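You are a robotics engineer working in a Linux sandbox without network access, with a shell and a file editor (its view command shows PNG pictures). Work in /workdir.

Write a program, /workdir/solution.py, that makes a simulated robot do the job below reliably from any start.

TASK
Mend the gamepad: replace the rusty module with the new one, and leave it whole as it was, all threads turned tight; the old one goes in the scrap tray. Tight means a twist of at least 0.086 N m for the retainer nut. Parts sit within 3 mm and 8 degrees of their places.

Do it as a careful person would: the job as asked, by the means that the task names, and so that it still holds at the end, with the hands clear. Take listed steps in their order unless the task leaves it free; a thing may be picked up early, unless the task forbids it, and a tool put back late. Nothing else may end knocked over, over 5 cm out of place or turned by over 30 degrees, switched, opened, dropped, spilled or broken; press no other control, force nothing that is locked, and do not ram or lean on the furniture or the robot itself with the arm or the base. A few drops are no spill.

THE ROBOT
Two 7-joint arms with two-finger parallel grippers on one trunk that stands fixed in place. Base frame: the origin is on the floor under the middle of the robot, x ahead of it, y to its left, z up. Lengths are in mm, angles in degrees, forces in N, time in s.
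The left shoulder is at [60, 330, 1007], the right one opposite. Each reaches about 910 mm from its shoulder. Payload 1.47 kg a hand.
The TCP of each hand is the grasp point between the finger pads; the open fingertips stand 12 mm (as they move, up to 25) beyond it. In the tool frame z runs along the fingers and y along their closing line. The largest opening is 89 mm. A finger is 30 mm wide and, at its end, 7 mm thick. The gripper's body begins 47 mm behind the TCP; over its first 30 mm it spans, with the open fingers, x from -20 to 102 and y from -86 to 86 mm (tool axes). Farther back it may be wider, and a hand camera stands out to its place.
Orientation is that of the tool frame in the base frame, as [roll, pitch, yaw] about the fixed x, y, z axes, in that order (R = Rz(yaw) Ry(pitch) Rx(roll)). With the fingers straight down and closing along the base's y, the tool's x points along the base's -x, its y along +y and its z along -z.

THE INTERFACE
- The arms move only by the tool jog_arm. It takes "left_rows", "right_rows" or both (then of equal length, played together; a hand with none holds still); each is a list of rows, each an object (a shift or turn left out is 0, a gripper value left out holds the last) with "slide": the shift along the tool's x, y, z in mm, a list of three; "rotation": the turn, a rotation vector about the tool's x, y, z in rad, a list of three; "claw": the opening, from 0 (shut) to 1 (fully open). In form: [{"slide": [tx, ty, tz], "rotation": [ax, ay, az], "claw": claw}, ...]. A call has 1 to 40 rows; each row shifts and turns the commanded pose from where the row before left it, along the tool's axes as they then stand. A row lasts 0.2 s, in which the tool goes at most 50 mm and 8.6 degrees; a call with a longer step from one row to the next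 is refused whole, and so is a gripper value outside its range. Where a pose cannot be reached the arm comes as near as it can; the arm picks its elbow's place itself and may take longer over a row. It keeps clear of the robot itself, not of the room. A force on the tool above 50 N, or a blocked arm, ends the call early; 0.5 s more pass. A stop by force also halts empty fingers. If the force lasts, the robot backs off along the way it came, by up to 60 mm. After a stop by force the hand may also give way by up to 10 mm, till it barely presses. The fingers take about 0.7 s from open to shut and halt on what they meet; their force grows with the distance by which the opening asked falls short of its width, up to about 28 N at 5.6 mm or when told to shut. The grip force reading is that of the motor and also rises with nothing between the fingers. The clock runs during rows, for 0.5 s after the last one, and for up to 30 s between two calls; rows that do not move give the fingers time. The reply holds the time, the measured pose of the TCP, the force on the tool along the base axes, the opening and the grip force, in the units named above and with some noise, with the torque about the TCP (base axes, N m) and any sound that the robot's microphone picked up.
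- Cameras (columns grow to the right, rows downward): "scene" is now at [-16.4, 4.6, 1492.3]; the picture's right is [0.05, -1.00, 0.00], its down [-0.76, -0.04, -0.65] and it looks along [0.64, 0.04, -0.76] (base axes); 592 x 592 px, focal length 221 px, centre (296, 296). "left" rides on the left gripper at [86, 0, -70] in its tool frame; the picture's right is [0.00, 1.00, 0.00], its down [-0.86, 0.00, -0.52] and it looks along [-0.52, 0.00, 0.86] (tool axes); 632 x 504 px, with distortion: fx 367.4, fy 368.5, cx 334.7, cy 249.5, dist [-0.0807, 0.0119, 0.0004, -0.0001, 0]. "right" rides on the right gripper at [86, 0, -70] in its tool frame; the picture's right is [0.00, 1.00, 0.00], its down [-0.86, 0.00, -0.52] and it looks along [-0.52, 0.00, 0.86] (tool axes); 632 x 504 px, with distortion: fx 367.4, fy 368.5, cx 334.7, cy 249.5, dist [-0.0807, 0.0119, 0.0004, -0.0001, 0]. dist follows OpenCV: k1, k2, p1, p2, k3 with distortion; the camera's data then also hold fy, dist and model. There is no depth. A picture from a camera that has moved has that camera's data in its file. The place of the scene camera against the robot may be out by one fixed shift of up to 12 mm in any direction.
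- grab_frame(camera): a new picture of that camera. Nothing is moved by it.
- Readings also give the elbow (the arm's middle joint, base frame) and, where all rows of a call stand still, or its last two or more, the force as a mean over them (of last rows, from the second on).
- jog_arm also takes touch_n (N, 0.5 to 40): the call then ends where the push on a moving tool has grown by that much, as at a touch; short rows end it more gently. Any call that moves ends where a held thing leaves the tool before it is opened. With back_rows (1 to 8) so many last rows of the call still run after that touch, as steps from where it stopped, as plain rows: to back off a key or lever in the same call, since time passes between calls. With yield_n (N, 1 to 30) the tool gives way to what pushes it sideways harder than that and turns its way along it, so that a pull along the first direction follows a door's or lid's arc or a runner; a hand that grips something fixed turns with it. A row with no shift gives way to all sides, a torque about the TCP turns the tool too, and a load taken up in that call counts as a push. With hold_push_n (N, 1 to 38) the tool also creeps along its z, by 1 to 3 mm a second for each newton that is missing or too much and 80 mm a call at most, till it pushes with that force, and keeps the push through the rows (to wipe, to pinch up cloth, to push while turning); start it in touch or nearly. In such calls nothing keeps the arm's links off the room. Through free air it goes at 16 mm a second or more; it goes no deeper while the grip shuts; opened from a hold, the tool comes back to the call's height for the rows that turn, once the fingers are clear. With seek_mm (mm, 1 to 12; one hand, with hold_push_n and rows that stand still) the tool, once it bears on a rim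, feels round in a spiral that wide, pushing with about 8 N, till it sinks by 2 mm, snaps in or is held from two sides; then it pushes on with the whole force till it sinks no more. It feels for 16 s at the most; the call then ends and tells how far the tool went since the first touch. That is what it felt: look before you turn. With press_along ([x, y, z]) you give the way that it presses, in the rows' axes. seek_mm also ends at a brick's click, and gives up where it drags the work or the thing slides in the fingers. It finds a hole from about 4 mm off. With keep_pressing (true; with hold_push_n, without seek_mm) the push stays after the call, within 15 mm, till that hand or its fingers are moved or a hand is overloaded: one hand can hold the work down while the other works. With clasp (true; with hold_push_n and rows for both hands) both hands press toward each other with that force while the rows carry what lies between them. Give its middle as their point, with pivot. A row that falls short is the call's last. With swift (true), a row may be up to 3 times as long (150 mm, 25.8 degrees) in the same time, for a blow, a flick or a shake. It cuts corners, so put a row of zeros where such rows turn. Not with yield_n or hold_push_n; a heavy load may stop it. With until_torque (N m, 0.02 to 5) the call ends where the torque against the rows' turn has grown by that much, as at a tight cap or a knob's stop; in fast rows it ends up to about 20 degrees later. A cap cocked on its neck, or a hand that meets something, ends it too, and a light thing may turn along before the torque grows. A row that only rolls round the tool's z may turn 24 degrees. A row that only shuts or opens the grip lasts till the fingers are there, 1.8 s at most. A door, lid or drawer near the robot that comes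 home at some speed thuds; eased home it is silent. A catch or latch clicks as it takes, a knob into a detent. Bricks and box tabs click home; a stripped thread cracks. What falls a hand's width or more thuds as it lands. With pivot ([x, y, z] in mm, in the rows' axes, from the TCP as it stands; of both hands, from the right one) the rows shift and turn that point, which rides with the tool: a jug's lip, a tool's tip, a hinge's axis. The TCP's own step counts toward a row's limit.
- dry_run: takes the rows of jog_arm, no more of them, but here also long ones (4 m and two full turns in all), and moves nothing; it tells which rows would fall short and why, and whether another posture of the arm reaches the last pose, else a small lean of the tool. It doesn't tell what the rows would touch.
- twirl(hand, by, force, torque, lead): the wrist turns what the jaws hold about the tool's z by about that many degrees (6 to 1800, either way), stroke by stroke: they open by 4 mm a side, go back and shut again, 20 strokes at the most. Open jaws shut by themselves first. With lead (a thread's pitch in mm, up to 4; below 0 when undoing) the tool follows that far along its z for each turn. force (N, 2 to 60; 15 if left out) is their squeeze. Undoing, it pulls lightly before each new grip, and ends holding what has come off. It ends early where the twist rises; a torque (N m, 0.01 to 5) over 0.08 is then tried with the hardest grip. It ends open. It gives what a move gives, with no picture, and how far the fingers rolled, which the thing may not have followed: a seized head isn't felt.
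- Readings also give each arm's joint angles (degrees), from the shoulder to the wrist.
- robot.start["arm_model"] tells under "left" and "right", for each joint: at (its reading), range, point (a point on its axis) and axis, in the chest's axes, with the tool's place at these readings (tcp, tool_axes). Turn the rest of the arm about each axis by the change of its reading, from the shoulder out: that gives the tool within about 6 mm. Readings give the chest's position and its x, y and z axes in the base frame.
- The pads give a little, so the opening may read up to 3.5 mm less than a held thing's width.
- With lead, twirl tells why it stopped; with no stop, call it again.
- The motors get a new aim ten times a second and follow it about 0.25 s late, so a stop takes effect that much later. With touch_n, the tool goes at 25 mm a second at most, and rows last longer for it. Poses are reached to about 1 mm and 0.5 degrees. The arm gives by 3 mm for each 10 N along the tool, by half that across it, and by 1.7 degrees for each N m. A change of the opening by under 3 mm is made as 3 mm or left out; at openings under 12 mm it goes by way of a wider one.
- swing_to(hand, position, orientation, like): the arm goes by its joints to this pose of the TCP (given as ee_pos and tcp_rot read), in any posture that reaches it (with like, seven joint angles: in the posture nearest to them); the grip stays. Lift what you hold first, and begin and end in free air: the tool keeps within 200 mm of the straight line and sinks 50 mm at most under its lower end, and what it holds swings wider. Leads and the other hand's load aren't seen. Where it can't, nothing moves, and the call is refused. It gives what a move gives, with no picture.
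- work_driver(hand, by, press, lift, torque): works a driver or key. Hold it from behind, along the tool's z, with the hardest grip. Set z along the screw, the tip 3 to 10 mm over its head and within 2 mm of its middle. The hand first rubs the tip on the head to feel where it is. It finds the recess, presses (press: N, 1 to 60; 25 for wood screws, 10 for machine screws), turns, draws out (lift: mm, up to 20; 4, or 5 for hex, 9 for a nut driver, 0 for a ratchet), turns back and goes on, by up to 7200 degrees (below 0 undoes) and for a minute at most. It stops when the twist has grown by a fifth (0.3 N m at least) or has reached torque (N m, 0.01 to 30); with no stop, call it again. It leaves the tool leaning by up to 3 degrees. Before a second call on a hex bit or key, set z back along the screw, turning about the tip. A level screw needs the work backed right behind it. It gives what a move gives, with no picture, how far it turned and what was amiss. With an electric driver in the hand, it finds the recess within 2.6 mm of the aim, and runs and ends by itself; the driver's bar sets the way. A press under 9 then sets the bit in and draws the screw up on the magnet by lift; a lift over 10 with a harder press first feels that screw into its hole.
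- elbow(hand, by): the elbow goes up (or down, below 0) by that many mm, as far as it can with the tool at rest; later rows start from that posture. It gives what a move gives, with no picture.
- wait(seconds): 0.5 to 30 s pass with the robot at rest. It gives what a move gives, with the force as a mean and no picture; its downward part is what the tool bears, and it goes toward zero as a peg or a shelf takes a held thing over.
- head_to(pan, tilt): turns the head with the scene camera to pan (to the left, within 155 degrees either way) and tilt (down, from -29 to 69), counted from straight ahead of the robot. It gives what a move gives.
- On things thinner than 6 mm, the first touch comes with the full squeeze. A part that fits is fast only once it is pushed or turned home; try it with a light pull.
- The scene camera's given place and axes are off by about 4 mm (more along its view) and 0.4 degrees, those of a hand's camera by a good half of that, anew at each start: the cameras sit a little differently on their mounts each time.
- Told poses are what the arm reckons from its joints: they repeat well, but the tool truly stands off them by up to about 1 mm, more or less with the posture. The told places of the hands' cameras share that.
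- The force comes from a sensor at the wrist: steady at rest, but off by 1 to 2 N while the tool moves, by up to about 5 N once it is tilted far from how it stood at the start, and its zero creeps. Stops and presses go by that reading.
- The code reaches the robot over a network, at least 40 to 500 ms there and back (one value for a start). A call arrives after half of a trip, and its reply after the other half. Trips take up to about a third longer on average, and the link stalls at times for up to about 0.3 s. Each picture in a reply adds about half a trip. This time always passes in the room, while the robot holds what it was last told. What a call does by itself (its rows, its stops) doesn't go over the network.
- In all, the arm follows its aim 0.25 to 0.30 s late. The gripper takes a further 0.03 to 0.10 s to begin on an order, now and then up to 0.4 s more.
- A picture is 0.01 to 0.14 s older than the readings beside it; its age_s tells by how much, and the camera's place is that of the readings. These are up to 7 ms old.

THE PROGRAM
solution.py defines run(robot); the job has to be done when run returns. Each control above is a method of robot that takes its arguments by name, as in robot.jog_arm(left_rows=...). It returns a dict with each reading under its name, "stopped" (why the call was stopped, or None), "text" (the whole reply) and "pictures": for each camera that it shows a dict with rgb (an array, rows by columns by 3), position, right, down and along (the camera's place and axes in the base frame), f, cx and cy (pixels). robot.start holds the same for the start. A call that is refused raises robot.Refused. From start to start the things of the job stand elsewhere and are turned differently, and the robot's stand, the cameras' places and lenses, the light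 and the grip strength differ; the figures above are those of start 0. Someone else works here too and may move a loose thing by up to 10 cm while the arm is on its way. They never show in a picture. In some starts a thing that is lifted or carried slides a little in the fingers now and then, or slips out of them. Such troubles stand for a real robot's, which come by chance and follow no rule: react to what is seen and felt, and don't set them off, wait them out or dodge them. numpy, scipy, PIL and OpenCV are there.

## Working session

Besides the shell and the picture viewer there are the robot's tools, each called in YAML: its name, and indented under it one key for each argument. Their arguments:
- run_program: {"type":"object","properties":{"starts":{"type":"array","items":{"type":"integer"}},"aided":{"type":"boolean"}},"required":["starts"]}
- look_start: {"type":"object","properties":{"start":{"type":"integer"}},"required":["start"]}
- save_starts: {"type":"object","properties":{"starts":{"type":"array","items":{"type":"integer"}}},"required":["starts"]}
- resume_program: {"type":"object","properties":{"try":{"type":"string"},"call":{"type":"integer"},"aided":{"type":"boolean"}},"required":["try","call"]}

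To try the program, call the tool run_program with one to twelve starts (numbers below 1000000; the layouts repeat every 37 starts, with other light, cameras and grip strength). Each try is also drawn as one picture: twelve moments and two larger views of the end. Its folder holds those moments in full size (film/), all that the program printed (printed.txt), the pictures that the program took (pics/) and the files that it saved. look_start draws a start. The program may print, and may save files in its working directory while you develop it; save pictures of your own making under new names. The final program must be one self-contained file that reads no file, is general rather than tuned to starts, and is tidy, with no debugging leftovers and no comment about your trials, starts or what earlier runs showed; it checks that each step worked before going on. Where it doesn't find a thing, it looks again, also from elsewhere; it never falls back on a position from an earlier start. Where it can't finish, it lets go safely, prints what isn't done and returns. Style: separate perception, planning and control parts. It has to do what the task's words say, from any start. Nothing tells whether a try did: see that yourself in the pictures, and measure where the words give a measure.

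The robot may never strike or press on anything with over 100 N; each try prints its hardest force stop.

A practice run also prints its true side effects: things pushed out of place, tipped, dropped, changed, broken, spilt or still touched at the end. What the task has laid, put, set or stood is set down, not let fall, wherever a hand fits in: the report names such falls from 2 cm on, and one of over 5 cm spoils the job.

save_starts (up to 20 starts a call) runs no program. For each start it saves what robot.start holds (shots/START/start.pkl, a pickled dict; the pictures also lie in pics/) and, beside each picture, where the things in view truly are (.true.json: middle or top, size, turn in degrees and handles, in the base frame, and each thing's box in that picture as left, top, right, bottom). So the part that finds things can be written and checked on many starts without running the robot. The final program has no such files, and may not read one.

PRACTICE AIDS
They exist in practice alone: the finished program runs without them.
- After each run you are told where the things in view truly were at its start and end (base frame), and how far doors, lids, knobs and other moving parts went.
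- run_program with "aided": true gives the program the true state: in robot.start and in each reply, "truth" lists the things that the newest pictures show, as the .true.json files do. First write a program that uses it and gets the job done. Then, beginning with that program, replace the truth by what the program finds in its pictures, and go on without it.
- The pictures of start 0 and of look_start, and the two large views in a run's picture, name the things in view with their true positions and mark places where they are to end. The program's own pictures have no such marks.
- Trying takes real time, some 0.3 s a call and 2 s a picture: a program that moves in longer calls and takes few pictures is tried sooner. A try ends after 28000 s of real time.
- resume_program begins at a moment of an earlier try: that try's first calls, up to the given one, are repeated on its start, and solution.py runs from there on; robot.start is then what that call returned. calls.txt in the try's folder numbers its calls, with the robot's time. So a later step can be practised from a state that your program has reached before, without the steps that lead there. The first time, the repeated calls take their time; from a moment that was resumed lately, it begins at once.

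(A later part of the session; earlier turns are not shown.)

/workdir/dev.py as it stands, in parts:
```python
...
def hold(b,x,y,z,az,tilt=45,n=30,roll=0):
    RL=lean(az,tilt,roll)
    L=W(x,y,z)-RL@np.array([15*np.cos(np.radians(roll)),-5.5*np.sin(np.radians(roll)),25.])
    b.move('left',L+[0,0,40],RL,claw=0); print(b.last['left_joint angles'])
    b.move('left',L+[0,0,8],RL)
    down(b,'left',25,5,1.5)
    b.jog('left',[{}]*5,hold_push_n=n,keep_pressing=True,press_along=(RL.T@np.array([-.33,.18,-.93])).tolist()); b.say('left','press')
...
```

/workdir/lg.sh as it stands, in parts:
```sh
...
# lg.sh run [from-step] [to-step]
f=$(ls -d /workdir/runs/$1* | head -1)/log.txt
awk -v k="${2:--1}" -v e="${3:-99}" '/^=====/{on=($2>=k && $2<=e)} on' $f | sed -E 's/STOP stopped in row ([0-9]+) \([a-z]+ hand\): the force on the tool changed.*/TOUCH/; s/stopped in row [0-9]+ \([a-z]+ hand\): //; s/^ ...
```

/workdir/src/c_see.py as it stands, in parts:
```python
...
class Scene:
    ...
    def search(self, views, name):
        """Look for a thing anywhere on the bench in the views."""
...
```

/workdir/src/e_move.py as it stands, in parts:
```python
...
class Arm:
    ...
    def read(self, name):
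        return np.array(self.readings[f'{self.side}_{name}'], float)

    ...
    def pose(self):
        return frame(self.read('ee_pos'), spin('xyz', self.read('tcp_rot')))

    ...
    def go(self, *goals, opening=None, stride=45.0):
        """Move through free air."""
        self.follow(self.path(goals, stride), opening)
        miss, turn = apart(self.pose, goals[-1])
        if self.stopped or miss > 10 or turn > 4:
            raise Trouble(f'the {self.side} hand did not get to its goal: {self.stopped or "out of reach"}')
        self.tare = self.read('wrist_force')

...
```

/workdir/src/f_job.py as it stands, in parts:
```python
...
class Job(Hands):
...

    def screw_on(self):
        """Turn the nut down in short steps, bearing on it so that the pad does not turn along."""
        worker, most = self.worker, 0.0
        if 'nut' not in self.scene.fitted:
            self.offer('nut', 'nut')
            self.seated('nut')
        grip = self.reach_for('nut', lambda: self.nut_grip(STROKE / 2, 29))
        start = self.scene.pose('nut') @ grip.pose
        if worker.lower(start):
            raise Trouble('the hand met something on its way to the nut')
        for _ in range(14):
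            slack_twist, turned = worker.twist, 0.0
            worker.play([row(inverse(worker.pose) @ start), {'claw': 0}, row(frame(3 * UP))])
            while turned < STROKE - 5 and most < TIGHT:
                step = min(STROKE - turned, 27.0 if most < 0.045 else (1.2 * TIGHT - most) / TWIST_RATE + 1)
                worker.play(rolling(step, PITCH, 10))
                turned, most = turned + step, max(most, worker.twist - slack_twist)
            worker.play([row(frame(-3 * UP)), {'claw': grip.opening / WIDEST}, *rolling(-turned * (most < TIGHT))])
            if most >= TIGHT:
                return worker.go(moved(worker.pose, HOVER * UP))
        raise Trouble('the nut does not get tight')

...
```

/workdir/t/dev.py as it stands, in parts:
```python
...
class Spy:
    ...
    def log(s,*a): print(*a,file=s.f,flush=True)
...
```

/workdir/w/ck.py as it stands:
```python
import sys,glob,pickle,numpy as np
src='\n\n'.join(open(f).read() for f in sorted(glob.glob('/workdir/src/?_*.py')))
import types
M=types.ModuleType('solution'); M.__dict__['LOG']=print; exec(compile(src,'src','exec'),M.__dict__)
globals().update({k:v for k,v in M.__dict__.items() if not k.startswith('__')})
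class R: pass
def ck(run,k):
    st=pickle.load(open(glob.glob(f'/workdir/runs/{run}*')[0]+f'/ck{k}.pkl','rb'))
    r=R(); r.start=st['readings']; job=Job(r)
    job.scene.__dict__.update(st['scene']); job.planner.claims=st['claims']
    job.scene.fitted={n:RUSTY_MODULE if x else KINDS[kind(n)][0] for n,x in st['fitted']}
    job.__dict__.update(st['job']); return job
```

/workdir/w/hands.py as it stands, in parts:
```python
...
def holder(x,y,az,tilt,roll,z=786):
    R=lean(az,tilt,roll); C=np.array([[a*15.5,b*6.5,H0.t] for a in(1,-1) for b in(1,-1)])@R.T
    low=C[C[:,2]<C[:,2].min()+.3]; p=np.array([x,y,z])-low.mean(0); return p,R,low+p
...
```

run_program:
  starts: [2,3,5,7]
  aided: true

```text
start 2: the program ran to its end; ended at 1002 s after 469 calls; force stops 0; side effects: none; picture: runs/035_start2/film.png
truly, at the start (base frame, mm): gamepad body middle [590.0, -236.0, 766.0], turned -76.0 degrees; module middle [657.0, -79.0, 750.0], turned 68.0 degrees; top shell middle [590.0, -236.0, 770.0], turned -76.0 degrees; direction cross middle [605.0, -176.0, 791.0], turned -76.0 degrees; thumb cap middle [592.0, -204.0, 795.0], turned -76.0 degrees; thumb cap middle [606.0, -263.0, 795.0], turned -76.0 degrees; scrap tray top [503.0, -31.0, 744.0], turned -85.0 degrees; scrap tray middle [503.0, -31.0, 751.0], turned -85.0 degrees; leaflet middle [692.0, 91.0, 873.0], turned -45.0 degrees
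truly, at the end (base frame, mm): gamepad body middle [588.0, -237.0, 766.0], turned -77.0 degrees; module middle [590.0, -206.0, 774.0], turned 103.0 degrees; top shell middle [588.0, -237.0, 770.0], turned -77.0 degrees; direction cross middle [603.0, -177.0, 791.0], turned -78.0 degrees; thumb cap middle [590.0, -206.0, 795.0], turned -82.0 degrees; thumb cap middle [604.0, -264.0, 795.0], turned -76.0 degrees; rusty module middle [501.0, -31.0, 764.0], turned 6.0 degrees; scrap tray top [503.0, -31.0, 744.0], turned -85.0 degrees
done to step 20

start 3: the program ran to its end; ended at 811 s after 463 calls; force stops 0; side effects: none; picture: runs/035_start3/film.png
truly, at the start (base frame, mm): gamepad body middle [522.0, 7.0, 766.0], turned -59.0 degrees; module middle [839.0, -87.0, 750.0], turned -156.0 degrees; top shell middle [522.0, 7.0, 770.0], turned -59.0 degrees; direction cross middle [517.0, 68.0, 791.0], turned -59.0 degrees; thumb cap middle [514.0, 37.0, 795.0], turned -59.0 degrees; thumb cap middle [545.0, -14.0, 795.0], turned -59.0 degrees; scrap tray top [633.0, 81.0, 744.0], turned -51.0 degrees; scrap tray middle [633.0, 81.0, 751.0], turned -51.0 degrees; leaflet middle [763.0, 233.0, 873.0], turned -45.0 degrees
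truly, at the end (base frame, mm): gamepad body middle [523.0, 6.0, 766.0], turned -59.0 degrees; top shell middle [523.0, 6.0, 770.0], turned -59.0 degrees; direction cross middle [518.0, 68.0, 791.0], turned -59.0 degrees; thumb cap middle [515.0, 37.0, 795.0], turned -64.0 degrees; thumb cap middle [546.0, -15.0, 795.0], turned -59.0 degrees; rusty module middle [632.0, 80.0, 764.0], turned 39.0 degrees; scrap tray top [633.0, 81.0, 744.0], turned -51.0 degrees
done to step 20

start 5: the program ran to its end; ended at 834 s after 476 calls; force stops 0; side effects: none; picture: runs/035_start5/film.png
truly, at the start (base frame, mm): gamepad body middle [637.0, -144.0, 766.0], turned -70.0 degrees; module middle [492.0, 103.0, 750.0], turned 108.0 degrees; top shell middle [637.0, -144.0, 770.0], turned -70.0 degrees; direction cross middle [644.0, -83.0, 791.0], turned -70.0 degrees; thumb cap middle [635.0, -113.0, 795.0], turned -70.0 degrees; thumb cap middle [656.0, -169.0, 795.0], turned -70.0 degrees; scrap tray top [424.0, 19.0, 744.0], turned -34.0 degrees; scrap tray middle [424.0, 19.0, 751.0], turned -34.0 degrees; leaflet middle [692.0, 162.0, 873.0], turned -45.0 degrees
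truly, at the end (base frame, mm): gamepad body middle [636.0, -144.0, 766.0], turned -70.0 degrees; module middle [634.0, -113.0, 774.0], turned 110.0 degrees; top shell middle [636.0, -144.0, 770.0], turned -70.0 degrees; thumb cap middle [634.0, -113.0, 795.0], turned -70.0 degrees; thumb cap middle [655.0, -169.0, 795.0], turned -68.0 degrees; rusty module middle [422.0, 15.0, 764.0], turned 56.0 degrees; scrap tray top [424.0, 20.0, 744.0], turned -34.0 degrees
done to step 20

start 7: the program ran to its end; ended at 973 s after 454 calls; force stops 0; side effects: none; picture: runs/035_start7/film.png
truly, at the start (base frame, mm): gamepad body middle [664.0, -160.0, 766.0], turned -99.0 degrees; module middle [738.0, -16.0, 750.0], turned 170.0 degrees; top shell middle [664.0, -160.0, 770.0], turned -99.0 degrees; direction cross middle [700.0, -110.0, 791.0], turned -99.0 degrees; thumb cap middle [678.0, -132.0, 795.0], turned -99.0 degrees; thumb cap middle [668.0, -191.0, 795.0], turned -99.0 degrees; scrap tray top [579.0, -1.0, 744.0], turned -76.0 degrees; scrap tray middle [579.0, -1.0, 751.0], turned -76.0 degrees; leaflet middle [763.0, 162.0, 873.0], turned -45.0 degrees
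truly, at the end (base frame, mm): gamepad body middle [662.0, -160.0, 766.0], turned -100.0 degrees; module middle [677.0, -132.0, 774.0], turned 169.0 degrees; top shell middle [662.0, -160.0, 770.0], turned -100.0 degrees; direction cross middle [700.0, -111.0, 791.0], turned -102.0 degrees; thumb cap middle [677.0, -132.0, 795.0], turned -101.0 degrees; thumb cap middle [666.0, -191.0, 795.0], turned -100.0 degrees; rusty module middle [578.0, -2.0, 764.0], turned 16.0 degrees; scrap tray top [580.0, -1.0, 744.0], turned -76.0 degrees
done to step 20
```

```bash
cd /workdir && cat > sm.py <<'EOF'
#!/usr/bin/env python3
"""sm.py RUNPREFIX: one-glance summary of each try"""
import sys,glob,re
for d in sorted(sum([glob.glob(f'/workdir/runs/{a}*') for a in sys.argv[1:]],[])):
    try: L=open(d+'/log.txt').read().split('\n')
    except: print(d,'no log'); continue
    step=-1; pulls={}; out=[]; snaps={}; mz=0; shares=[]; proud={}; strokes=0; hold={}; prev=None
    for l in L:
        m=re.match(r'===== (\d+)',l)
        if m: step=int(m[1]); continue
        m=re.search(r'\] F \[(.*?)\] Mz (\S+) w (\S+)',l)
        if m:
            F=[float(x) for x in m[1].split(',')]
            if 'pull>' in l: pulls[step]=max(pulls.get(step,0),-F[2])
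            if re.search(r'bear_down>press L|pull_off>press L',l): hold[step]=[round(f) for f in F]
            if 'screw_on' in l: mz=max(mz,float(m[2]))
            if step==8 and re.search(r'unscrew R',l): strokes+=1
            h=re.search(r'heard: (.*?)( stops so far.*)?$',l)
            if h and not(('pull>' in l and h[1].strip()=='pop')): snaps.setdefault(step,[]).append(l.split()[1].split('>')[-1]+':'+h[1].strip())
            if 'STOP' in l and 'changed by as much' not in l or 'out of reach' in l: out.append(f'{step}: '+re.sub(r'\] F.*?(STOP|out of)',r'] \1',l)[:170])
        m=re.match(r'\s+see (.*?) \[.*share (\S+) ?(.*)',l)
        if m and (float(m[2])<(.55 if m[1]!='tray' else .35)): shares.append(f'{step}:{m[1]} {m[2]}')
        m=re.match(r'\s+(proud|felt|pressed) (\S+)',l)
        if m: proud.setdefault(step,[]).append(m[1][:2]+f'{float(m[2]):.1f}')
        if 'MISHAP' in l or 'Error' in l: out.append(f'{step}: {l[:150]}')
        if 'TRUE' in l and T: out.append(f'{step}: {l.strip()[:150]}') if False else None
    print('##',d.split('/')[-1],'last step',step,'pull',{k:round(v) for k,v in pulls.items()},'Mz',mz,'unscrew calls',strokes)
    print('   hold',hold); print('   seat',*[f'{k}:'+','.join(v) for k,v in proud.items()])
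    print('   heard',*[f'{k}:'+','.join(v) for k,v in snaps.items()])
    if shares: print('   low',*shares[:10])
    for o in out[:12]: print('   ',o)
EOF
sed -i 's/^import sys,glob,re/import sys,glob,re\nT=0/' sm.py; python3 sm.py 035; for s in 2 3; do grep -e TRUE -e ===== runs/035_start$s/log.txt | cut -c1-140 | head -70; done
```

```text
## 035_start2 last step 20 pull {4: 15, 5: 10, 6: 0, 7: 10, 11: 0} Mz 0.17 unscrew calls 15
   hold {4: [-9, 4, 39], 7: [-8, 5, 36], 11: [-8, 7, 41]}
   seat 12:pr1.2,pr-0.7,pr-0.7 13:pr0.1 14:pr4.6 15:pr4.2,fe3.7,pr-0.4 16:pr1.4,pr0.2 17:pr6.1,fe-2.8,pr0.5 18:pr1.3,pr0.5
   heard 12:lower:snap 14:screw_on:pop,screw_on:snap 15:press:snap 16:shift:snap 17:press:snap 18:shift:snap, pop,shift:snap
   low 15:pad 0.54 15:shell 0.43
    1: 18 place_pad>move_pad>set_down>lower R t 42.5 [632.3, -229.1, 787.6] STOP stopped in row 6 (right hand): the force on the tool changed by as muc 
    2: 22 persist>gauge>lower R t 53.5 [570.9, -200.5, 764.6] STOP stopped in row 10 (right hand): the force on the tool changed by as mu 
    3: 40 stand_module>park>set_down>lower R t 90.7 [569.0, -172.0, 766.2] STOP stopped in row 6 (right hand): the force on the tool changed by as muc 
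    3: 49 stand_module>park>set_down>lower R t 113.3 [622.7, -358.9, 769.7] STOP stopped in row 5 (right hand): the force on the tool changed by as muc 
    4: 73 take_off>park>set_down>lower R t 161.1 [677.4, -387.2, 771.0] STOP stopped in row 6 (right hand): the force on the tool changed by as muc 
    5: 84 take_off>park>set_down>lower R t 186.0 [725.2, -158.5, 771.8] STOP stopped in row 6 (right hand): the force on the tool changed by as muc 
    6: 97 take_off>park>set_down>lower R t 215.3 [736.7, -399.8, 766.7] STOP stopped in row 7 (right hand): the force on the tool changed by as muc 
    7: 110 take_off>pull_off>bear_down>lower L t 242.1 [630.8, -183.7, 813.2] STOP stopped in row 10 (left hand): the force on the tool changed by as muc the left forearm leant 
    7: 115 take_off>pull_off>bear_down>press L t 248.6 [631.3, -184.1, 812.5] STOP stopped in row 2 (left hand): the arm was blocked; the commanded pose  the left forearm leant 
    7: 128 take_off>park>set_down>lower R t 277.6 [762.1, -306.4, 772.5] STOP stopped in row 6 (right hand): the force on the tool changed by as muc stops so far: 1 
    8: 156 unscrew>park>set_down>lower R t 375.1 [568.6, -196.4, 765.4] STOP stopped in row 7 (right hand): the force on the tool changed by as muc stops so far: 1 
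    9: 165 lift_bar>park>set_down>lower R t 398.4 [532.5, -148.5, 766.2] STOP stopped in row 6 (right hand): the force on the tool changed by as muc stops so far: 1 
## 035_start3 last step 20 pull {4: 15, 5: 9, 6: 0, 7: 9, 11: 0} Mz 0.16 unscrew calls 17
   hold {4: [-3, 3, 41], 7: [-8, 6, 43], 11: [-4, 3, 41]}
   seat 12:pr1.2,pr-0.3,pr-0.8 13:pr-0.3 14:pr4.8 15:pr1.4,pr-0.6 16:pr5.2,fe0.5,pr0.2 17:pr6.3,fe-1.2,pr0.6 18:pr1.1,pr0.6
   heard 5:shift:pop, pop,lift_off:snap 11:grip:pop 12:shift:snap 15:press:snap 16:feel_in:snap 17:feel_in:pop,grip:snap,press:snap 18:press:snap
   low 16:cross 0.54
    1: 18 place_pad>move_pad>set_down>lower R t 36.8 [525.4, 62.8, 787.1] STOP stopped in row 5 (right hand): the force on the tool changed by as muc 
    2: 22 persist>gauge>lower R t 46.5 [466.2, 31.3, 764.4] STOP stopped in row 10 (right hand): the force on the tool changed by as mu 
    3: 40 stand_module>park>set_down>lower R t 77.8 [566.5, -66.8, 769.3] STOP stopped in row 5 (right hand): the force on the tool changed by as muc 
    4: 50 take_off>pull_off>bear_down>lower L t 95.3 [487.9, 44.7, 803.1] STOP stopped in row 10 (left hand): the force on the tool changed by as muc 
    4: 65 take_off>park>set_down>lower R t 119.6 [579.5, -98.8, 771.8] STOP stopped in row 5 (right hand): the force on the tool changed by as muc 
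    5: 76 take_off>park>set_down>lower R t 140.6 [628.1, -135.6, 771.7] STOP stopped in row 6 (right hand): the force on the tool changed by as muc 
    6: 86 take_off>park>set_down>lower R t 162.0 [675.6, -160.2, 767.6] STOP stopped in row 7 (right hand): the force on the tool changed by as muc 
    7: 114 take_off>park>set_down>lower R t 213.1 [728.5, -79.6, 771.9] STOP stopped in row 7 (right hand): the force on the tool changed by as muc 
    8: 143 unscrew>park>set_down>lower R t 307.8 [459.3, 32.3, 765.2] STOP stopped in row 6 (right hand): the force on the tool changed by as muc 
    9: 152 lift_bar>park>set_down>lower R t 328.1 [531.9, 176.4, 765.7] STOP stopped in row 5 (right hand): the force on the tool changed by as muc 
    11: 186 persist>scrap_module>set_down>lower R t 384.8 [627.3, 76.9, 775.7] STOP stopped in row 7 (right hand): the force on the tool changed by as muc 
    12: 197 fit_module>push_on>offer>lower R t 405.2 [501.8, 84.3, 785.8] STOP stopped in row 6 (right hand): the force on the tool changed by as muc 
## 035_start5 last step 20 pull {4: 10, 5: 16, 6: 0, 7: 16, 11: 0} Mz 0.3 unscrew calls 15
   hold {4: [-4, 7, 41], 7: [-1, 0, 38], 11: [-9, 6, 43]}
   seat 12:pr3.4,fe3.3,pr-0.3,pr-0.7 13:pr0.2 14:pr4.8 15:pr1.4,pr-0.3 16:pr4.6,fe0.3,pr0.3 17:pr1.2,pr0.8 18:pr6.0,fe-0.5,pr0.6
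   heard 4:shift:pop, pop,lift_off:snap 12:shift:snap 14:screw_on:pop,screw_on:snap 15:press:snap 16:feel_in:snap 17:press:snap 18:press:snap
   low 12:new module 0.4
    1: 18 place_pad>move_pad>set_down>lower R t 37.5 [597.6, -117.5, 786.1] STOP stopped in row 5 (right hand): the force on the tool changed by as muc 
    2: 22 persist>gauge>lower R t 47.2 [531.9, -100.7, 764.3] STOP stopped in row 10 (right hand): the force on the tool changed by as mu 
    3: 39 stand_module>park>set_down>lower R t 81.8 [598.8, -253.6, 766.8] STOP stopped in row 5 (right hand): the force on the tool changed by as muc 
    4: 52 take_off>pull_off>bear_down>lower L t 103.2 [557.4, -107.1, 803.2] STOP stopped in row 10 (left hand): the force on the tool changed by as muc 
    4: 66 take_off>park>set_down>lower R t 125.1 [629.0, -279.8, 771.4] STOP stopped in row 6 (right hand): the force on the tool changed by as muc 
    5: 79 take_off>park>set_down>lower R t 147.1 [676.8, -315.6, 771.4] STOP stopped in row 7 (right hand): the force on the tool changed by as muc 
    6: 90 take_off>park>set_down>lower R t 169.9 [652.1, -16.4, 766.9] STOP stopped in row 8 (right hand): the force on the tool changed by as muc 
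    7: 123 take_off>park>set_down>lower R t 223.7 [729.4, -189.3, 771.5] STOP stopped in row 6 (right hand): the force on the tool changed by as muc 
    8: 151 unscrew>park>set_down>lower R t 310.1 [533.4, -87.8, 765.2] STOP stopped in row 6 (right hand): the force on the tool changed by as muc 
    9: 160 lift_bar>park>set_down>lower R t 331.0 [484.5, -76.2, 765.3] STOP stopped in row 5 (right hand): the force on the tool changed by as muc 
    11: 189 persist>scrap_module>set_down>lower R t 386.3 [421.6, 14.4, 774.2] STOP stopped in row 5 (right hand): the force on the tool changed by as muc 
    12: 206 fit_module>push_on>offer>lower R t 413.4 [596.8, -84.6, 788.1] STOP stopped in row 4 (right hand): the force on the tool changed by as muc 
## 035_start7 last step 20 pull {4: 12, 5: 14, 6: 8, 7: 10, 11: 0} Mz 0.19 unscrew calls 15
   hold {4: [-5, 4, 33], 7: [-11, 8, 38], 11: [-6, 5, 40]}
   seat 12:pr1.4,pr-0.5,pr-0.5 13:pr0.3 14:pr4.8 15:pr3.0,pr-0.4 16:pr5.0,fe0.2,pr0.1 17:pr1.4,pr0.6 18:pr0.8,pr0.6
   heard 11:grip:pop 12:shift:snap 15:press:snap 16:feel_in:snap 17:press:snap 18:press:snap
   low 15:pad 0.53 15:shell 0.47
    1: 19 place_pad>move_pad>set_down>lower R t 44.2 [692.6, -190.5, 787.8] STOP stopped in row 5 (right hand): the force on the tool changed by as muc 
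    2: 23 persist>gauge>lower R t 55.7 [626.8, -172.8, 763.9] STOP stopped in row 10 (right hand): the force on the tool changed by as mu 
    3: 41 stand_module>park>set_down>lower R t 94.7 [540.3, -119.0, 768.7] STOP stopped in row 4 (right hand): the force on the tool changed by as muc 
    4: 50 take_off>pull_off>bear_down>lower L t 115.0 [653.5, -178.6, 803.4] STOP stopped in row 10 (left hand): the force on the tool changed by as muc 
    4: 55 take_off>pull_off>bear_down>press L t 123.0 [652.8, -178.3, 802.2] STOP stopped in row 6 (left hand): the arm was blocked (hand on something o stops so far: 1 
    4: 66 take_off>park>set_down>lower R t 146.2 [735.7, -340.3, 771.4] STOP stopped in row 6 (right hand): the force on the tool changed by as muc stops so far: 1 
    5: 78 take_off>park>set_down>lower R t 171.7 [688.2, -292.3, 770.1] STOP stopped in row 6 (right hand): the force on the tool changed by as muc stops so far: 1 
    6: 94 take_off>park>set_down>lower R t 213.5 [604.5, -160.8, 766.5] STOP stopped in row 6 (right hand): the force on the tool changed by as muc stops so far: 1 
    7: 122 take_off>park>set_down>lower R t 271.9 [829.0, -247.2, 772.7] STOP stopped in row 6 (right hand): the force on the tool changed by as muc stops so far: 1 
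    8: 149 unscrew>park>set_down>lower R t 367.6 [557.0, -159.7, 764.7] STOP stopped in row 6 (right hand): the force on the tool changed by as muc stops so far: 1 
    9: 158 lift_bar>park>set_down>lower R t 392.1 [497.0, -16.1, 765.8] STOP stopped in row 6 (right hand): the force on the tool changed by as muc stops so far: 1 
    11: 188 persist>scrap_module>set_down>lower R t 461.7 [577.8, -3.1, 773.9] STOP stopped in row 6 (right hand): the force on the tool changed by as muc stops so far: 1 
===== 0 find the things call 0
      TRUE new place thumb cap [606.0, -263.0, 795.0] -76.0 tilt 0
===== 1 put the pad to hand call 11
      TRUE load pad off(tool) [ 0.6 -1.8  1.7] tilt 0 yaw -76.0 at [587.0, -236.0, 777.0]
      TRUE new place thumb cap [615.0, -250.0, 795.0] -111.0 tilt 0
===== 2 gauge the bench call 20
===== 3 stand the new module up call 32
      TRUE load new module off(tool) [0.5 0.1 0.1] tilt 90 yaw 140.0 at [657.0, -79.0, 762.0]
      TRUE load new module off(tool) [ 0.3  1.  -0.6] tilt 90 yaw 127.0 at [555.0, -176.0, 762.0]
      TRUE load new module off(tool) [0.9 0.1 0.9] tilt 2 yaw -72.0 at [616.0, -340.0, 783.0]
===== 4 take off the left cap call 52
      TRUE load left cap off(tool) [-0.8 -0.2 -0.7] tilt 0 yaw -111.0 at [636.0, -194.0, 795.0]
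      TRUE load left cap off(tool) [-0.9 -0.  -0.3] tilt 3 yaw -111.0 at [639.0, -193.0, 808.0]
      TRUE new place thumb cap [615.0, -250.0, 795.0] -111.0 tilt 0
===== 5 take off the right cap call 75
      TRUE load right cap off(tool) [ 0.5  0.3 -0.7] tilt 0 yaw -111.0 at [615.0, -250.0, 795.0]
      TRUE new place thumb cap [724.0, -160.0, 748.0] -171.0 tilt 0
===== 6 take off the cross call 86
      TRUE load cross off(tool) [-0.6  0.2 -0.2] tilt 0 yaw -111.0 at [663.0, -178.0, 797.0]
===== 7 take off the shell call 99
      TRUE new place module [615.0, -250.0, 774.0] -111.0 tilt 0
      TRUE load shell off(tool) [-0.3 -0.6  0.3] tilt 0 yaw -111.0 at [618.0, -219.0, 770.0]
===== 8 unscrew the nut call 130
      TRUE load nut off(tool) [-0.2 -0.1  0.1] tilt 0 yaw 161.0 at [627.0, -221.0, 777.0]
      TRUE load nut off(tool) [-0.5 -0.2 -1.5] tilt 0 yaw -12.0 at [627.0, -222.0, 779.0]
      TRUE load nut off(tool) [ 0.6  1.2 -0.6] tilt 0 yaw -103.0 at [626.0, -221.0, 779.0]
      TRUE load nut off(tool) [-1.1 -0.4 -3.5] tilt 0 yaw 168.0 at [628.0, -223.0, 780.0]
      TRUE load nut off(tool) [-0.2  1.  -4. ] tilt 0 yaw -13.0 at [627.0, -221.0, 781.0]
      TRUE load nut off(tool) [-1.1 -0.8 -4.2] tilt 0 yaw -103.0 at [568.0, -197.0, 774.0]
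===== 9 lift off the bar call 158
      TRUE load bar off(tool) [-0.  -0.1 -0.3] tilt 0 yaw -109.0 at [627.0, -222.0, 820.0]
===== 10 find the rusty module call 167
===== 11 scrap the rusty module call 169
      TRUE load left module off(tool) [ 0.4  0.1 -0.6] tilt 0 yaw -109.0 at [637.0, -194.0, 780.0]
      TRUE load old module off(tool) [ 0.2  0.2 -0.6] tilt 0 yaw -109.0 at [637.0, -194.0, 825.0]
===== 12 fit the new module call 198
      TRUE new place module [617.0, -251.0, 774.0] -109.0 tilt 0
      TRUE load new module off(tool) [ 0.2 -0.   0.2] tilt 0 yaw -71.0 at [616.0, -340.0, 771.0]
      TRUE new place module [617.0, -251.0, 774.0] -109.0 tilt 0
===== 13 lay the bar on call 231
      TRUE load bar off(tool) [0.2 0.2 0. ] tilt 0 yaw -108.0 at [532.0, -148.0, 754.0]
===== 14 screw the nut on call 246
      TRUE load nut off(tool) [ 0.6  0.1 -0.7] tilt 0 yaw -101.0 at [569.0, -196.0, 757.0]
===== 15 fit the shell call 363
      TRUE load shell off(tool) [-0.6 -0.2  1.1] tilt 0 yaw 149.0 at [772.0, -293.0, 768.0]
      TRUE load shell off(tool) [-1.7 -1.1  2.5] tilt 1 yaw -109.0 at [704.0, -249.0, 817.0]
===== 16 fit the cross call 387
      TRUE load cross off(tool) [-0.2 -0.3  0.2] tilt 0 yaw -111.0 at [736.0, -399.0, 756.0]
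===== 17 fit the left cap call 409
      TRUE load left cap off(tool) [-0.3  0.3 -0.6] tilt 1 yaw -112.0 at [676.0, -388.0, 760.0]
      TRUE load left cap off(tool) [-0.7 -0.1 -4.5] tilt 0 yaw -114.0 at [637.0, -195.0, 796.0]
      TRUE new place thumb cap [724.0, -160.0, 748.0] -171.0 tilt 0
===== 18 fit the right cap call 434
      TRUE load right cap off(tool) [-0.   0.2 -0.5] tilt 0 yaw -171.0 at [724.0, -159.0, 760.0]
      TRUE load right cap off(tool) [ 1.5  0.7 -0.1] tilt 0 yaw -108.0 at [618.0, -253.0, 805.0]
      TRUE new place thumb cap [618.0, -252.0, 796.0] -108.0 tilt 0
===== 19 put the pad back call 458
      TRUE load pad off(tool) [-1.  -2.3  1. ] tilt 0 yaw -108.0 at [620.0, -221.0, 778.0]
      TRUE new place thumb cap [604.0, -264.0, 795.0] -76.0 tilt 0
===== 20 end call 469
===== 0 find the things call 0
      TRUE new place thumb cap [545.0, -14.0, 795.0] -59.0 tilt 0
===== 1 put the pad to hand call 11
      TRUE load pad off(tool) [-0.8 -1.7  1.3] tilt 0 yaw -59.0 at [522.0, 7.0, 777.0]
      TRUE new place thumb cap [531.0, 35.0, 795.0] -59.0 tilt 0
===== 2 gauge the bench call 20
===== 3 stand the new module up call 32
      TRUE load new module off(tool) [ 0.1  0.8 -1.1] tilt 90 yaw -31.0 at [838.0, -87.0, 762.0]
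      TRUE load new module off(tool) [ 0.5  0.1 -0.5] tilt 0 yaw -57.0 at [557.0, -54.0, 784.0]
===== 4 take off the left cap call 43
      TRUE load left cap off(tool) [ 0.4  0.3 -0.8] tilt 0 yaw -59.0 at [501.0, 87.0, 795.0]
      TRUE new place thumb cap [531.0, 35.0, 795.0] -59.0 tilt 0
===== 5 take off the right cap call 67
      TRUE load right cap off(tool) [-0.2  0.3 -0.9] tilt 0 yaw -60.0 at [531.0, 35.0, 795.0]
      TRUE new place thumb cap [629.0, -136.0, 748.0] -59.0 tilt 0
===== 6 take off the cross call 78
      TRUE load cross off(tool) [-0.2 -0.  -0.8] tilt 0 yaw -59.0 at [504.0, 118.0, 797.0]
===== 7 take off the shell call 88
      TRUE new place module [532.0, 35.0, 774.0] -59.0 tilt 0
      TRUE load shell off(tool) [-0.7 -0.5 -0.1] tilt 0 yaw -59.0 at [509.0, 56.0, 770.0]
===== 8 unscrew the nut call 116
      TRUE load nut off(tool) [ 1.4 -0.2  0. ] tilt 0 yaw -161.0 at [516.0, 60.0, 777.0]
      TRUE load nut off(tool) [ 1.5 -0.1 -2.2] tilt 0 yaw 108.0 at [516.0, 60.0, 778.0]
      TRUE load nut off(tool) [ 2.2  2.1 -0.5] tilt 0 yaw 108.0 at [515.0, 59.0, 778.0]
      TRUE load nut off(tool) [ 1.1  0.1 -2.3] tilt 0 yaw 18.0 at [515.0, 60.0, 779.0]
      TRUE load nut off(tool) [ 0.6  2.  -1.2] tilt 0 yaw 18.0 at [515.0, 60.0, 779.0]
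      TRUE load nut off(tool) [-0.1 -0.  -2. ] tilt 0 yaw -72.0 at [516.0, 60.0, 779.0]
      TRUE load nut off(tool) [ 1.8 -0.5 -4. ] tilt 0 yaw 18.0 at [514.0, 60.0, 785.0]
      TRUE moved gamepad body [510.0, 55.0, 766.0] -> [507.0, 56.0, 770.0] -59.0 tilt 0
      TRUE moved retainer bar [518.0, 60.0, 770.0] -> [514.0, 60.0, 774.0] -59.0 tilt 0
      TRUE moved rusty module [503.0, 86.0, 774.0] -> [499.0, 86.0, 778.0] -59.0 tilt 0
      TRUE load nut off(tool) [ 1.8  1.2 -3.1] tilt 0 yaw 18.0 at [515.0, 60.0, 781.0]
      TRUE moved retainer bar [514.0, 60.0, 774.0] -> [515.0, 60.0, 770.0] -60.0 tilt 0
      TRUE moved rusty module [499.0, 86.0, 778.0] -> [500.0, 86.0, 774.0] -60.0 tilt 0
      TRUE load nut off(tool) [ 0.4 -0.6 -4.3] tilt 0 yaw -72.0 at [516.0, 59.0, 785.0]
      TRUE moved gamepad body [507.0, 56.0, 766.0] -> [508.0, 55.0, 770.0] -59.0 tilt 0
      TRUE moved rusty module [500.0, 86.0, 774.0] -> [500.0, 85.0, 778.0] -59.0 tilt 0
      TRUE moved rusty module [500.0, 85.0, 778.0] -> [501.0, 85.0, 774.0] -59.0 tilt 0
      TRUE load nut off(tool) [ 1.2 -0.1 -5.8] tilt 0 yaw -162.0 at [459.0, 32.0, 775.0]
===== 9 lift off the bar call 145
      TRUE load bar off(tool) [ 0.1  0.3 -0.2] tilt 0 yaw -59.0 at [515.0, 59.0, 820.0]
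===== 10 find the rusty module call 154
===== 11 scrap the rusty module call 156
      TRUE load left module off(tool) [ 0.4 -0.  -0.9] tilt 0 yaw -59.0 at [501.0, 84.0, 780.0]
      TRUE load old module off(tool) [ 0.7 -0.3 -0.2] tilt 0 yaw -59.0 at [501.0, 85.0, 824.0]
      TRUE load old module off(tool) [ 0.1 -0.4 -0.5] tilt 8 yaw 40.0 at [629.0, 81.0, 837.0]
      TRUE new place module [532.0, 33.0, 774.0] -59.0 tilt 0
===== 12 fit the new module call 188
      TRUE load new module off(tool) [-0.9 -0.3 -0.4] tilt 0 yaw -57.0 at [557.0, -52.0, 772.0]
      TRUE load new module off(tool) [1.  0.2 0.1] tilt 0 yaw 121.0 at [501.0, 85.0, 779.0]
      TRUE new place module [532.0, 33.0, 774.0] -59.0 tilt 0
===== 13 lay the bar on call 222
      TRUE load bar off(tool) [ 0.5  0.3 -0.3] tilt 0 yaw -59.0 at [532.0, 176.0, 754.0]
===== 14 screw the nut on call 233
      TRUE load nut off(tool) [ 0.3 -0.6 -0.3] tilt 0 yaw -163.0 at [460.0, 33.0, 757.0]
===== 15 fit the shell call 350
      TRUE load shell off(tool) [-0.1 -0.9  0.8] tilt 0 yaw 161.0 at [735.0, -64.0, 768.0]
===== 16 fit the cross call 374
      TRUE load cross off(tool) [ 0.3 -0.1 -0.4] tilt 0 yaw -59.0 at [676.0, -160.0, 758.0]
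      TRUE load cross off(tool) [-1.1  1.  -0.9] tilt 0 yaw -60.0 at [505.0, 116.0, 800.0]
===== 17 fit the left cap call 403
      TRUE load left cap off(tool) [-0.8 -0.4 -0.8] tilt 0 yaw -21.0 at [580.0, -100.0, 760.0]
      TRUE load left cap off(tool) [-0.2  0.3 -4.1] tilt 3 yaw -66.0 at [501.0, 86.0, 797.0]
      TRUE new place thumb cap [629.0, -136.0, 748.0] -59.0 tilt 0
===== 18 fit the right cap call 426
      TRUE load right cap off(tool) [-0.2  0.1 -1.1] tilt 0 yaw -59.0 at [628.0, -136.0, 760.0]
      TRUE new place thumb cap [531.0, 34.0, 796.0] -60.0 tilt 0
===== 19 put the pad back call 452
      TRUE load pad off(tool) [-0.1  1.9  1.1] tilt 0 yaw -60.0 at [508.0, 56.0, 778.0]
      TRUE new place thumb cap [546.0, -15.0, 795.0] -59.0 tilt 0
```

```bash
cd /workdir && sed -i "s/'changed by as much' not in l/'changed by as' not in l/; s/ or 'out of reach' in l: out.append/ or 'out of reach' in l or 'leant' in l: out.append/" sm.py; grep -h leant runs/035*/log.txt | sed 's/.*STOP//; s/.*w [0-9.]* //' | sort | uniq -c | cut -c1-300; grep -n -A12 '===== 7' runs/035_start2/log.txt | cut -c1-200; for s in 5 2; do grep -B9 '===== 15' runs/035_start$s/log.txt | cut -c1-140; grep 'screw_on R.*heard' runs/035_start$s/log.txt | cut -c1-140; done
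```

```text
      1  the left forearm leant on something, up to 10 N 
      1  the left forearm leant on something, up to 11 N 
      1  the left forearm leant on something, up to 15 N 
      1  the left forearm leant on something, up to 21 N stops so far: 1 
      1  the left forearm leant on something, up to 6 N 
      1  the left forearm leant on something, up to 7 N stops so far: 1 
      1 (left hand): the arm was blocked; the commanded pose  the left forearm leant on something, up to 33 N stops so far: 1 
      1 (left hand): the force on the tool changed by as muc the left forearm leant on something, up to 5 N 
130:===== 7 take off the shell call 99
131-100 bring_holder>let_pad_go>let_up>shift L t 220.8 [596.1, -211.3, 801.4] F [-4.9, 0.2, 20.7] Mz 0.29 w 0.0  
132-101 bring_holder>let_pad_go>let_up>shift L t 222.5 [596.2, -211.2, 803.2] F [-3.8, -0.1, 3.6] Mz 0.22 w 0.0  
133-102 bring_holder>let_pad_go>let_up>shift L t 224.3 [599.6, -215.2, 823.1] F [-4.1, 0.0, 3.4] Mz 0.22 w 0.0  
134-103 pull_off>bring_holder>travel>go R t 227.6 [519.5, -460.4, 980.1] F [-0.1, 1.1, 0.0] Mz 0.0 w 32.0  q [-85, 3, 70, 114, -2, 65, -34]
135-104 pull_off>bring_holder>travel>go L t 231.6 [629.7, -183.6, 830.9] F [-3.5, 0.8, 4.0] Mz 0.42 w 0.0  q [-9, 93, 76, 73, -174, 6, 87]
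136-105 pull_off>reach_for>travel>go R t 234.6 [634.7, -227.9, 834.4] F [-0.1, 1.0, 0.1] Mz -0.02 w 72.2  q [-51, 45, 60, 112, -23, 35, -53]
137-106 pull_off>reach_for>locate>look PIC
138-    see pad [ 618.1 -218.7  739.7] -110.6 share 0.8 [0.3 0.6 0. ]
139-      TRUE new place module [615.0, -250.0, 774.0] -111.0 tilt 0
140-107 take_off>pull_off>bear_down>go L t 236.6 [631.3, -182.4, 820.0] F [-3.6, 0.9, 4.1] Mz 0.42 w 0.0  
141-108 take_off>pull_off>bear_down>settle L t 237.9 [630.4, -183.9, 820.3] F [-3.5, 1.0, 4.1] Mz 0.41 w 0.0  
142-109 take_off>pull_off>bear_down>settle L t 239.2 [630.6, -183.0, 820.2] F [-3.6, 0.9, 4.0] Mz 0.43 w 0.0  
360 persist>screw_on R t 653.6 [592.2, -115.3, 799.6] F [-1.6, 1.4, 3.4] Mz 0.03 w 15.6  
361 persist>screw_on R t 654.9 [592.0, -115.5, 799.4] F [-1.7, 1.4, 3.6] Mz 0.04 w 15.6  heard: pop 
362 persist>screw_on R t 656.2 [592.1, -115.5, 799.4] F [-1.5, 1.5, 3.5] Mz 0.05 w 15.6  heard: snap 
363 persist>screw_on R t 659.9 [591.7, -116.3, 800.5] F [-0.3, 0.0, -0.2] Mz 0.04 w 24.1  
364 persist>screw_on R t 661.3 [593.0, -115.0, 800.9] F [-4.3, -1.9, 7.6] Mz 0.02 w 15.6  
365 persist>screw_on R t 662.5 [593.0, -115.1, 800.9] F [-3.5, -2.0, 7.6] Mz 0.08 w 15.6  
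366 persist>screw_on R t 663.8 [593.0, -115.1, 800.6] F [-3.5, -2.6, 7.7] Mz 0.3 w 16.0  
367 persist>screw_on R t 665.0 [592.3, -114.8, 800.1] F [-0.4, 0.3, -0.1] Mz 0.03 w 24.1  
368 persist>screw_on>go R t 666.2 [592.7, -115.4, 850.6] F [-0.2, 0.1, 0.1] Mz 0.03 w 24.1  
===== 15 fit the shell call 368
361 persist>screw_on R t 654.9 [592.0, -115.5, 799.4] F [-1.7, 1.4, 3.6] Mz 0.04 w 15.6  heard: pop 
362 persist>screw_on R t 656.2 [592.1, -115.5, 799.4] F [-1.5, 1.5, 3.5] Mz 0.05 w 15.6  heard: snap 
355 persist>screw_on R t 763.6 [627.9, -223.4, 799.7] F [1.0, 0.0, 3.4] Mz 0.03 w 15.6  heard: pop stops so far: 1 
356 persist>screw_on R t 765.1 [627.4, -223.4, 799.6] F [-1.0, -0.3, 4.6] Mz 0.04 w 15.6  heard: snap stops so far: 1 
357 persist>screw_on R t 766.6 [626.7, -223.4, 799.3] F [-0.8, -0.1, 4.2] Mz 0.08 w 15.6  stops so far: 1 
358 persist>screw_on R t 771.0 [627.5, -222.5, 800.2] F [0.6, 1.4, -0.2] Mz 0.01 w 24.2  stops so far: 1 
359 persist>screw_on R t 773.1 [627.4, -222.4, 800.9] F [-2.2, 0.1, 5.6] Mz 0.03 w 15.6  stops so far: 1 
360 persist>screw_on R t 774.6 [627.5, -222.4, 800.9] F [-1.7, 0.5, 5.8] Mz 0.13 w 15.6  stops so far: 1 
361 persist>screw_on R t 775.7 [627.6, -222.5, 800.8] F [-2.0, 0.0, 5.6] Mz 0.17 w 15.6  stops so far: 1 
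362 persist>screw_on R t 777.2 [627.6, -222.5, 800.8] F [0.9, 1.1, 0.0] Mz 0.01 w 24.2  stops so far: 1 
363 persist>screw_on>go R t 778.7 [628.0, -222.2, 850.7] F [0.6, 1.2, 0.0] Mz 0.01 w 24.2  stops so far: 1 
===== 15 fit the shell call 363
355 persist>screw_on R t 763.6 [627.9, -223.4, 799.7] F [1.0, 0.0, 3.4] Mz 0.03 w 15.6  heard: pop stops so far: 1 
356 persist>screw_on R t 765.1 [627.4, -223.4, 799.6] F [-1.0, -0.3, 4.6] Mz 0.04 w 15.6  heard: snap stops so far: 1 
```

```bash
cd /workdir && ls runs/035_start2 runs/035_start2/film; sed -n 110,112p runs/035_start2/calls.txt | cut -c1-300; cat > w/el.py <<'EOF'
from ck import *
import sys
for r in sys.argv[1:]:
  for k in (5,8,12):
    j=ck(r,k); print(r,k,'L',j.holder.pose[:3,3],j.holder.read('elbow'),j.holder.read('joint angles').round(),'R',j.worker.read('elbow'))
EOF
cd w; python3 el.py 035_start2 035_start3 035_start5 035_start7; cd ..; grep -h 'travel>go L' runs/035*/log.txt | sed 's/.*go L//; s/F.*q//'; sed -n 1,40p w/ik.py; cat kin.py | head -40
```

```text
runs/035_start2:
calls.txt
ck0.pkl
ck1.pkl
ck10.pkl
ck11.pkl
ck12.pkl
ck13.pkl
ck14.pkl
ck15.pkl
ck16.pkl
ck17.pkl
ck18.pkl
ck19.pkl
ck2.pkl
ck20.pkl
ck3.pkl
ck4.pkl
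ck5.pkl
ck6.pkl
ck7.pkl
ck8.pkl
ck9.pkl
film
film.png
log.txt
pics
printed.txt
solution.py

runs/035_start2/film:
00_0s.png
01_42s.png
02_71s.png
03_120s.png
04_172s.png
05_245s.png
06_314s.png
07_435s.png
08_604s.png
09_787s.png
10_877s.png
11_1002s.png
110 242.1 s jog_arm
111 243.4 s jog_arm
112 244.8 s jog_arm
035_start2 5 L [ 595.  -210.7  800.2] [ 257.9  154.1 1143.2] [  39.   53.   13.   83. -120.   33.   39.] R [ 273.2 -458.9 1170.9]
035_start2 8 L [574.9 -92.  822.9] [321.9 444.8 926. ] [ -34.  104.   78.  101. -171.   12.   67.] R [ 295.2 -320.  1190. ]
035_start2 12 L [ 389.6  420.7 1108.9] [  30.9  563.1 1191.1] [-106.   58.  133.  114.  -41.  109.  -56.] R [ 240.  -309.  1243.1]
035_start3 5 L [487.5  44.4 800.2] [ 188.   192.  1238.1] [ 44.  29.  11. 122. -83.  65.  59.] R [ 288.  -375.9 1193. ]
035_start3 8 L [383.1 101.4 828.1] [ 114.1  260.  1291.1] [  42.    7.   18.  164. -125.   71.  171.] R [ 283.  -230.  1177.1]
035_start3 12 L [ 388.7  420.  1110.3] [  27.  559. 1194.] [ 72. -58. -46. 114. -40. 108. -57.] R [ 291.9 -216.8 1155.1]
035_start5 5 L [ 556.5 -107.2  800.2] [ 302.1  265.2 1168. ] [   6.   50.   49.  111. -133.   59.   38.] R [ 256.8 -401.9 1218.2]
035_start5 8 L [518.2   8.3 822.2] [237.4 543.  897.9] [ -60.  108.   71.  129. -173.   25.   61.] R [ 311.  -369.8 1161.9]
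035_start5 12 L [ 388.7  419.3 1109.8] [ 157.1  284.8 1284.9] [-126.  -18.   91.   90. -162.  -90.   60.] R [ 201.1 -280.9 1264.9]
035_start7 5 L [ 652.6 -178.4  799.2] [ 254.8  137.  1124. ] [  44.   57.    1.   76. -114.   33.   44.] R [ 321.9 -414.9 1120.9]
035_start7 8 L [615.2 -62.6 831.6] [ 230.   198.2 1212. ] [  40.   36.  -10.  112.  153.   47. -160.] R [ 337.2 -388.9 1097. ]
035_start7 12 L [ 388.1  418.5 1110.3] [ -25.9  340.9 1292. ] [  0. -27. -11. 118.  -5.  88. -95.] R [ 291.8 -292.9 1189.2]
 t 125.1 [595.8, -210.1, 823.1]  [38, 50, 14, 83, -112, 30, 29]
 t 231.6 [629.7, -183.6, 830.9]  [-9, 93, 76, 73, -174, 6, 87]
 t 289.2 [389.7, 420.2, 1110.2]  [-105, 60, 133, 114, -42, 110, -55]
 t 412.7 [606.4, -143.5, 792.0]  [-3, 66, 59, 92, -118, 40, -6]
 t 458.7 [389.7, 421.1, 1108.7]  [-106, 59, 133, 114, -41, 108, -56]
 t 86.5 [487.7, 44.3, 821.8]  [43, 25, 11, 123, -80, 64, 53]
 t 172.8 [488.3, 88.2, 831.1]  [35, 15, 8, 150, -141, 64, 168]
 t 224.3 [390.1, 419.5, 1110.0]  [73, -57, -47, 114, -40, 108, -56]
 t 338.7 [441.7, 94.6, 791.8]  [91, 19, -48, 141, -77, 28, 49]
 t 377.2 [388.5, 420.2, 1110.1]  [72, -58, -46, 114, -40, 108, -57]
 t 92.0 [557.5, -106.7, 821.7]  [3, 48, 52, 111, -127, 56, 32]
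 t 183.0 [588.5, -74.5, 831.3]  [-37, 100, 78, 108, -175, 23, 77]
 t 232.4 [389.1, 419.8, 1109.8]  [-136, -8, 112, 89, -172, -88, 71]
 t 342.7 [558.3, -39.3, 792.3]  [-128, -35, 161, 106, -132, 4, 60]
 t 378.4 [388.9, 419.2, 1109.8]  [-126, -18, 91, 90, -162, -90, 60]
 t 106.6 [652.5, -177.7, 821.5]  [41, 54, 5, 76, -100, 29, 26]
 t 207.5 [389.8, 418.5, 1111.7]  [9, -28, -18, 118, -8, 88, -92]
 t 224.5 [685.4, -145.6, 829.6]  [41, 53, -8, 82, 152, 34, -154]
 t 282.1 [389.7, 420.4, 1110.1]  [7, -27, -17, 118, -8, 88, -92]
 t 407.0 [656.1, -108.2, 791.0]  [54, 52, -26, 93, -33, -6, -32]
 t 452.4 [387.9, 418.6, 1110.2]  [0, -27, -11, 118, -5, 88, -95]
import sys,pickle; sys.path.insert(0,'/workdir')
from dev import *; from kin import Kin
st=pickle.load(open('/workdir/shots/0/start.pkl','rb'))
K={h:Kin(st['arm_model'][h]) for h in('left','right')}
def ik(k,p,R,q,pref=None):
    q=q.copy()
    for i in range(120):
        t,Rc,J,P=k.fk(q); e=np.r_[(p-t)/200,Rot.from_matrix(R@Rc.T).as_rotvec()]; J=J.copy(); J[:3]/=200
        if np.linalg.norm(e)>.3: e*=.3/np.linalg.norm(e)
        Ji=J.T@np.linalg.inv(J@J.T+1e-3*np.eye(6)); dq=Ji@e
        if pref is not None and i<100: dq+=(np.eye(7)-Ji@J)@(pref-q)*.1
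        q=np.clip(q+dq,k.lim[:,0],k.lim[:,1])
    t,Rc,J,P=k.fk(q); return q,np.linalg.norm(p-t)+200*np.linalg.norm(Rot.from_matrix(R@Rc.T).as_rotvec()),P
if __name__=='__main__':
    np.set_printoptions(suppress=True,linewidth=200)
    pref=np.radians([-10,10,-20,100,0,20,0])
    for p in([600,-120,810],[520,-150,810],[650,-180,810]):
      for az,tilt,roll in((185,60,90),(185,60,-90),(150,76,180),(150,63,0),(205,60,90),(185,45,90)):
        best=None
        for s in range(6):
            q0=pref+np.r_[0,0,0,0,[-1.2,0,1.2][s%3],0,[-1.5,1.5][s//3]]
            q,e,P=ik(K['left'],np.array(p,float),lean(az,tilt,roll),q0,np.r_[pref[:4],q0[4],pref[5],q0[6]])
            if e<1 and (best is None or abs(q[4])<abs(best[0][4])): best=(q,P)
        print(p,az,tilt,roll,best and (np.degrees(best[0]).round(),best[1][3].round(),best[1][5].round()))
import numpy as np
from scipy.spatial.transform import Rotation as Rot
class Kin:
    def __init__(s,m,chest=(0,0,1007.)):
        s.q0=np.radians(m['at']); s.P=np.array(m['point'])+chest; s.A=np.array(m['axis']); s.A/=np.linalg.norm(s.A,axis=1)[:,None]
        s.t=np.array(m['tcp'])+chest; s.R=np.array(m['tool_axes']).T; s.lim=np.radians(m['range'])
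    def fk(s,q):
        R=np.eye(3);t=np.zeros(3);P=[];A=[]
        for i in range(7):
            p=R@s.P[i]+t;a=R@s.A[i];P.append(p);A.append(a)
            D=Rot.from_rotvec(a*(q[i]-s.q0[i])).as_matrix(); R=D@R; t=D@(t-p)+p
        P=np.array(P);A=np.array(A);tcp=R@s.t+t
        return tcp,R@s.R,np.r_[np.cross(A,tcp-P).T,A.T],P
```

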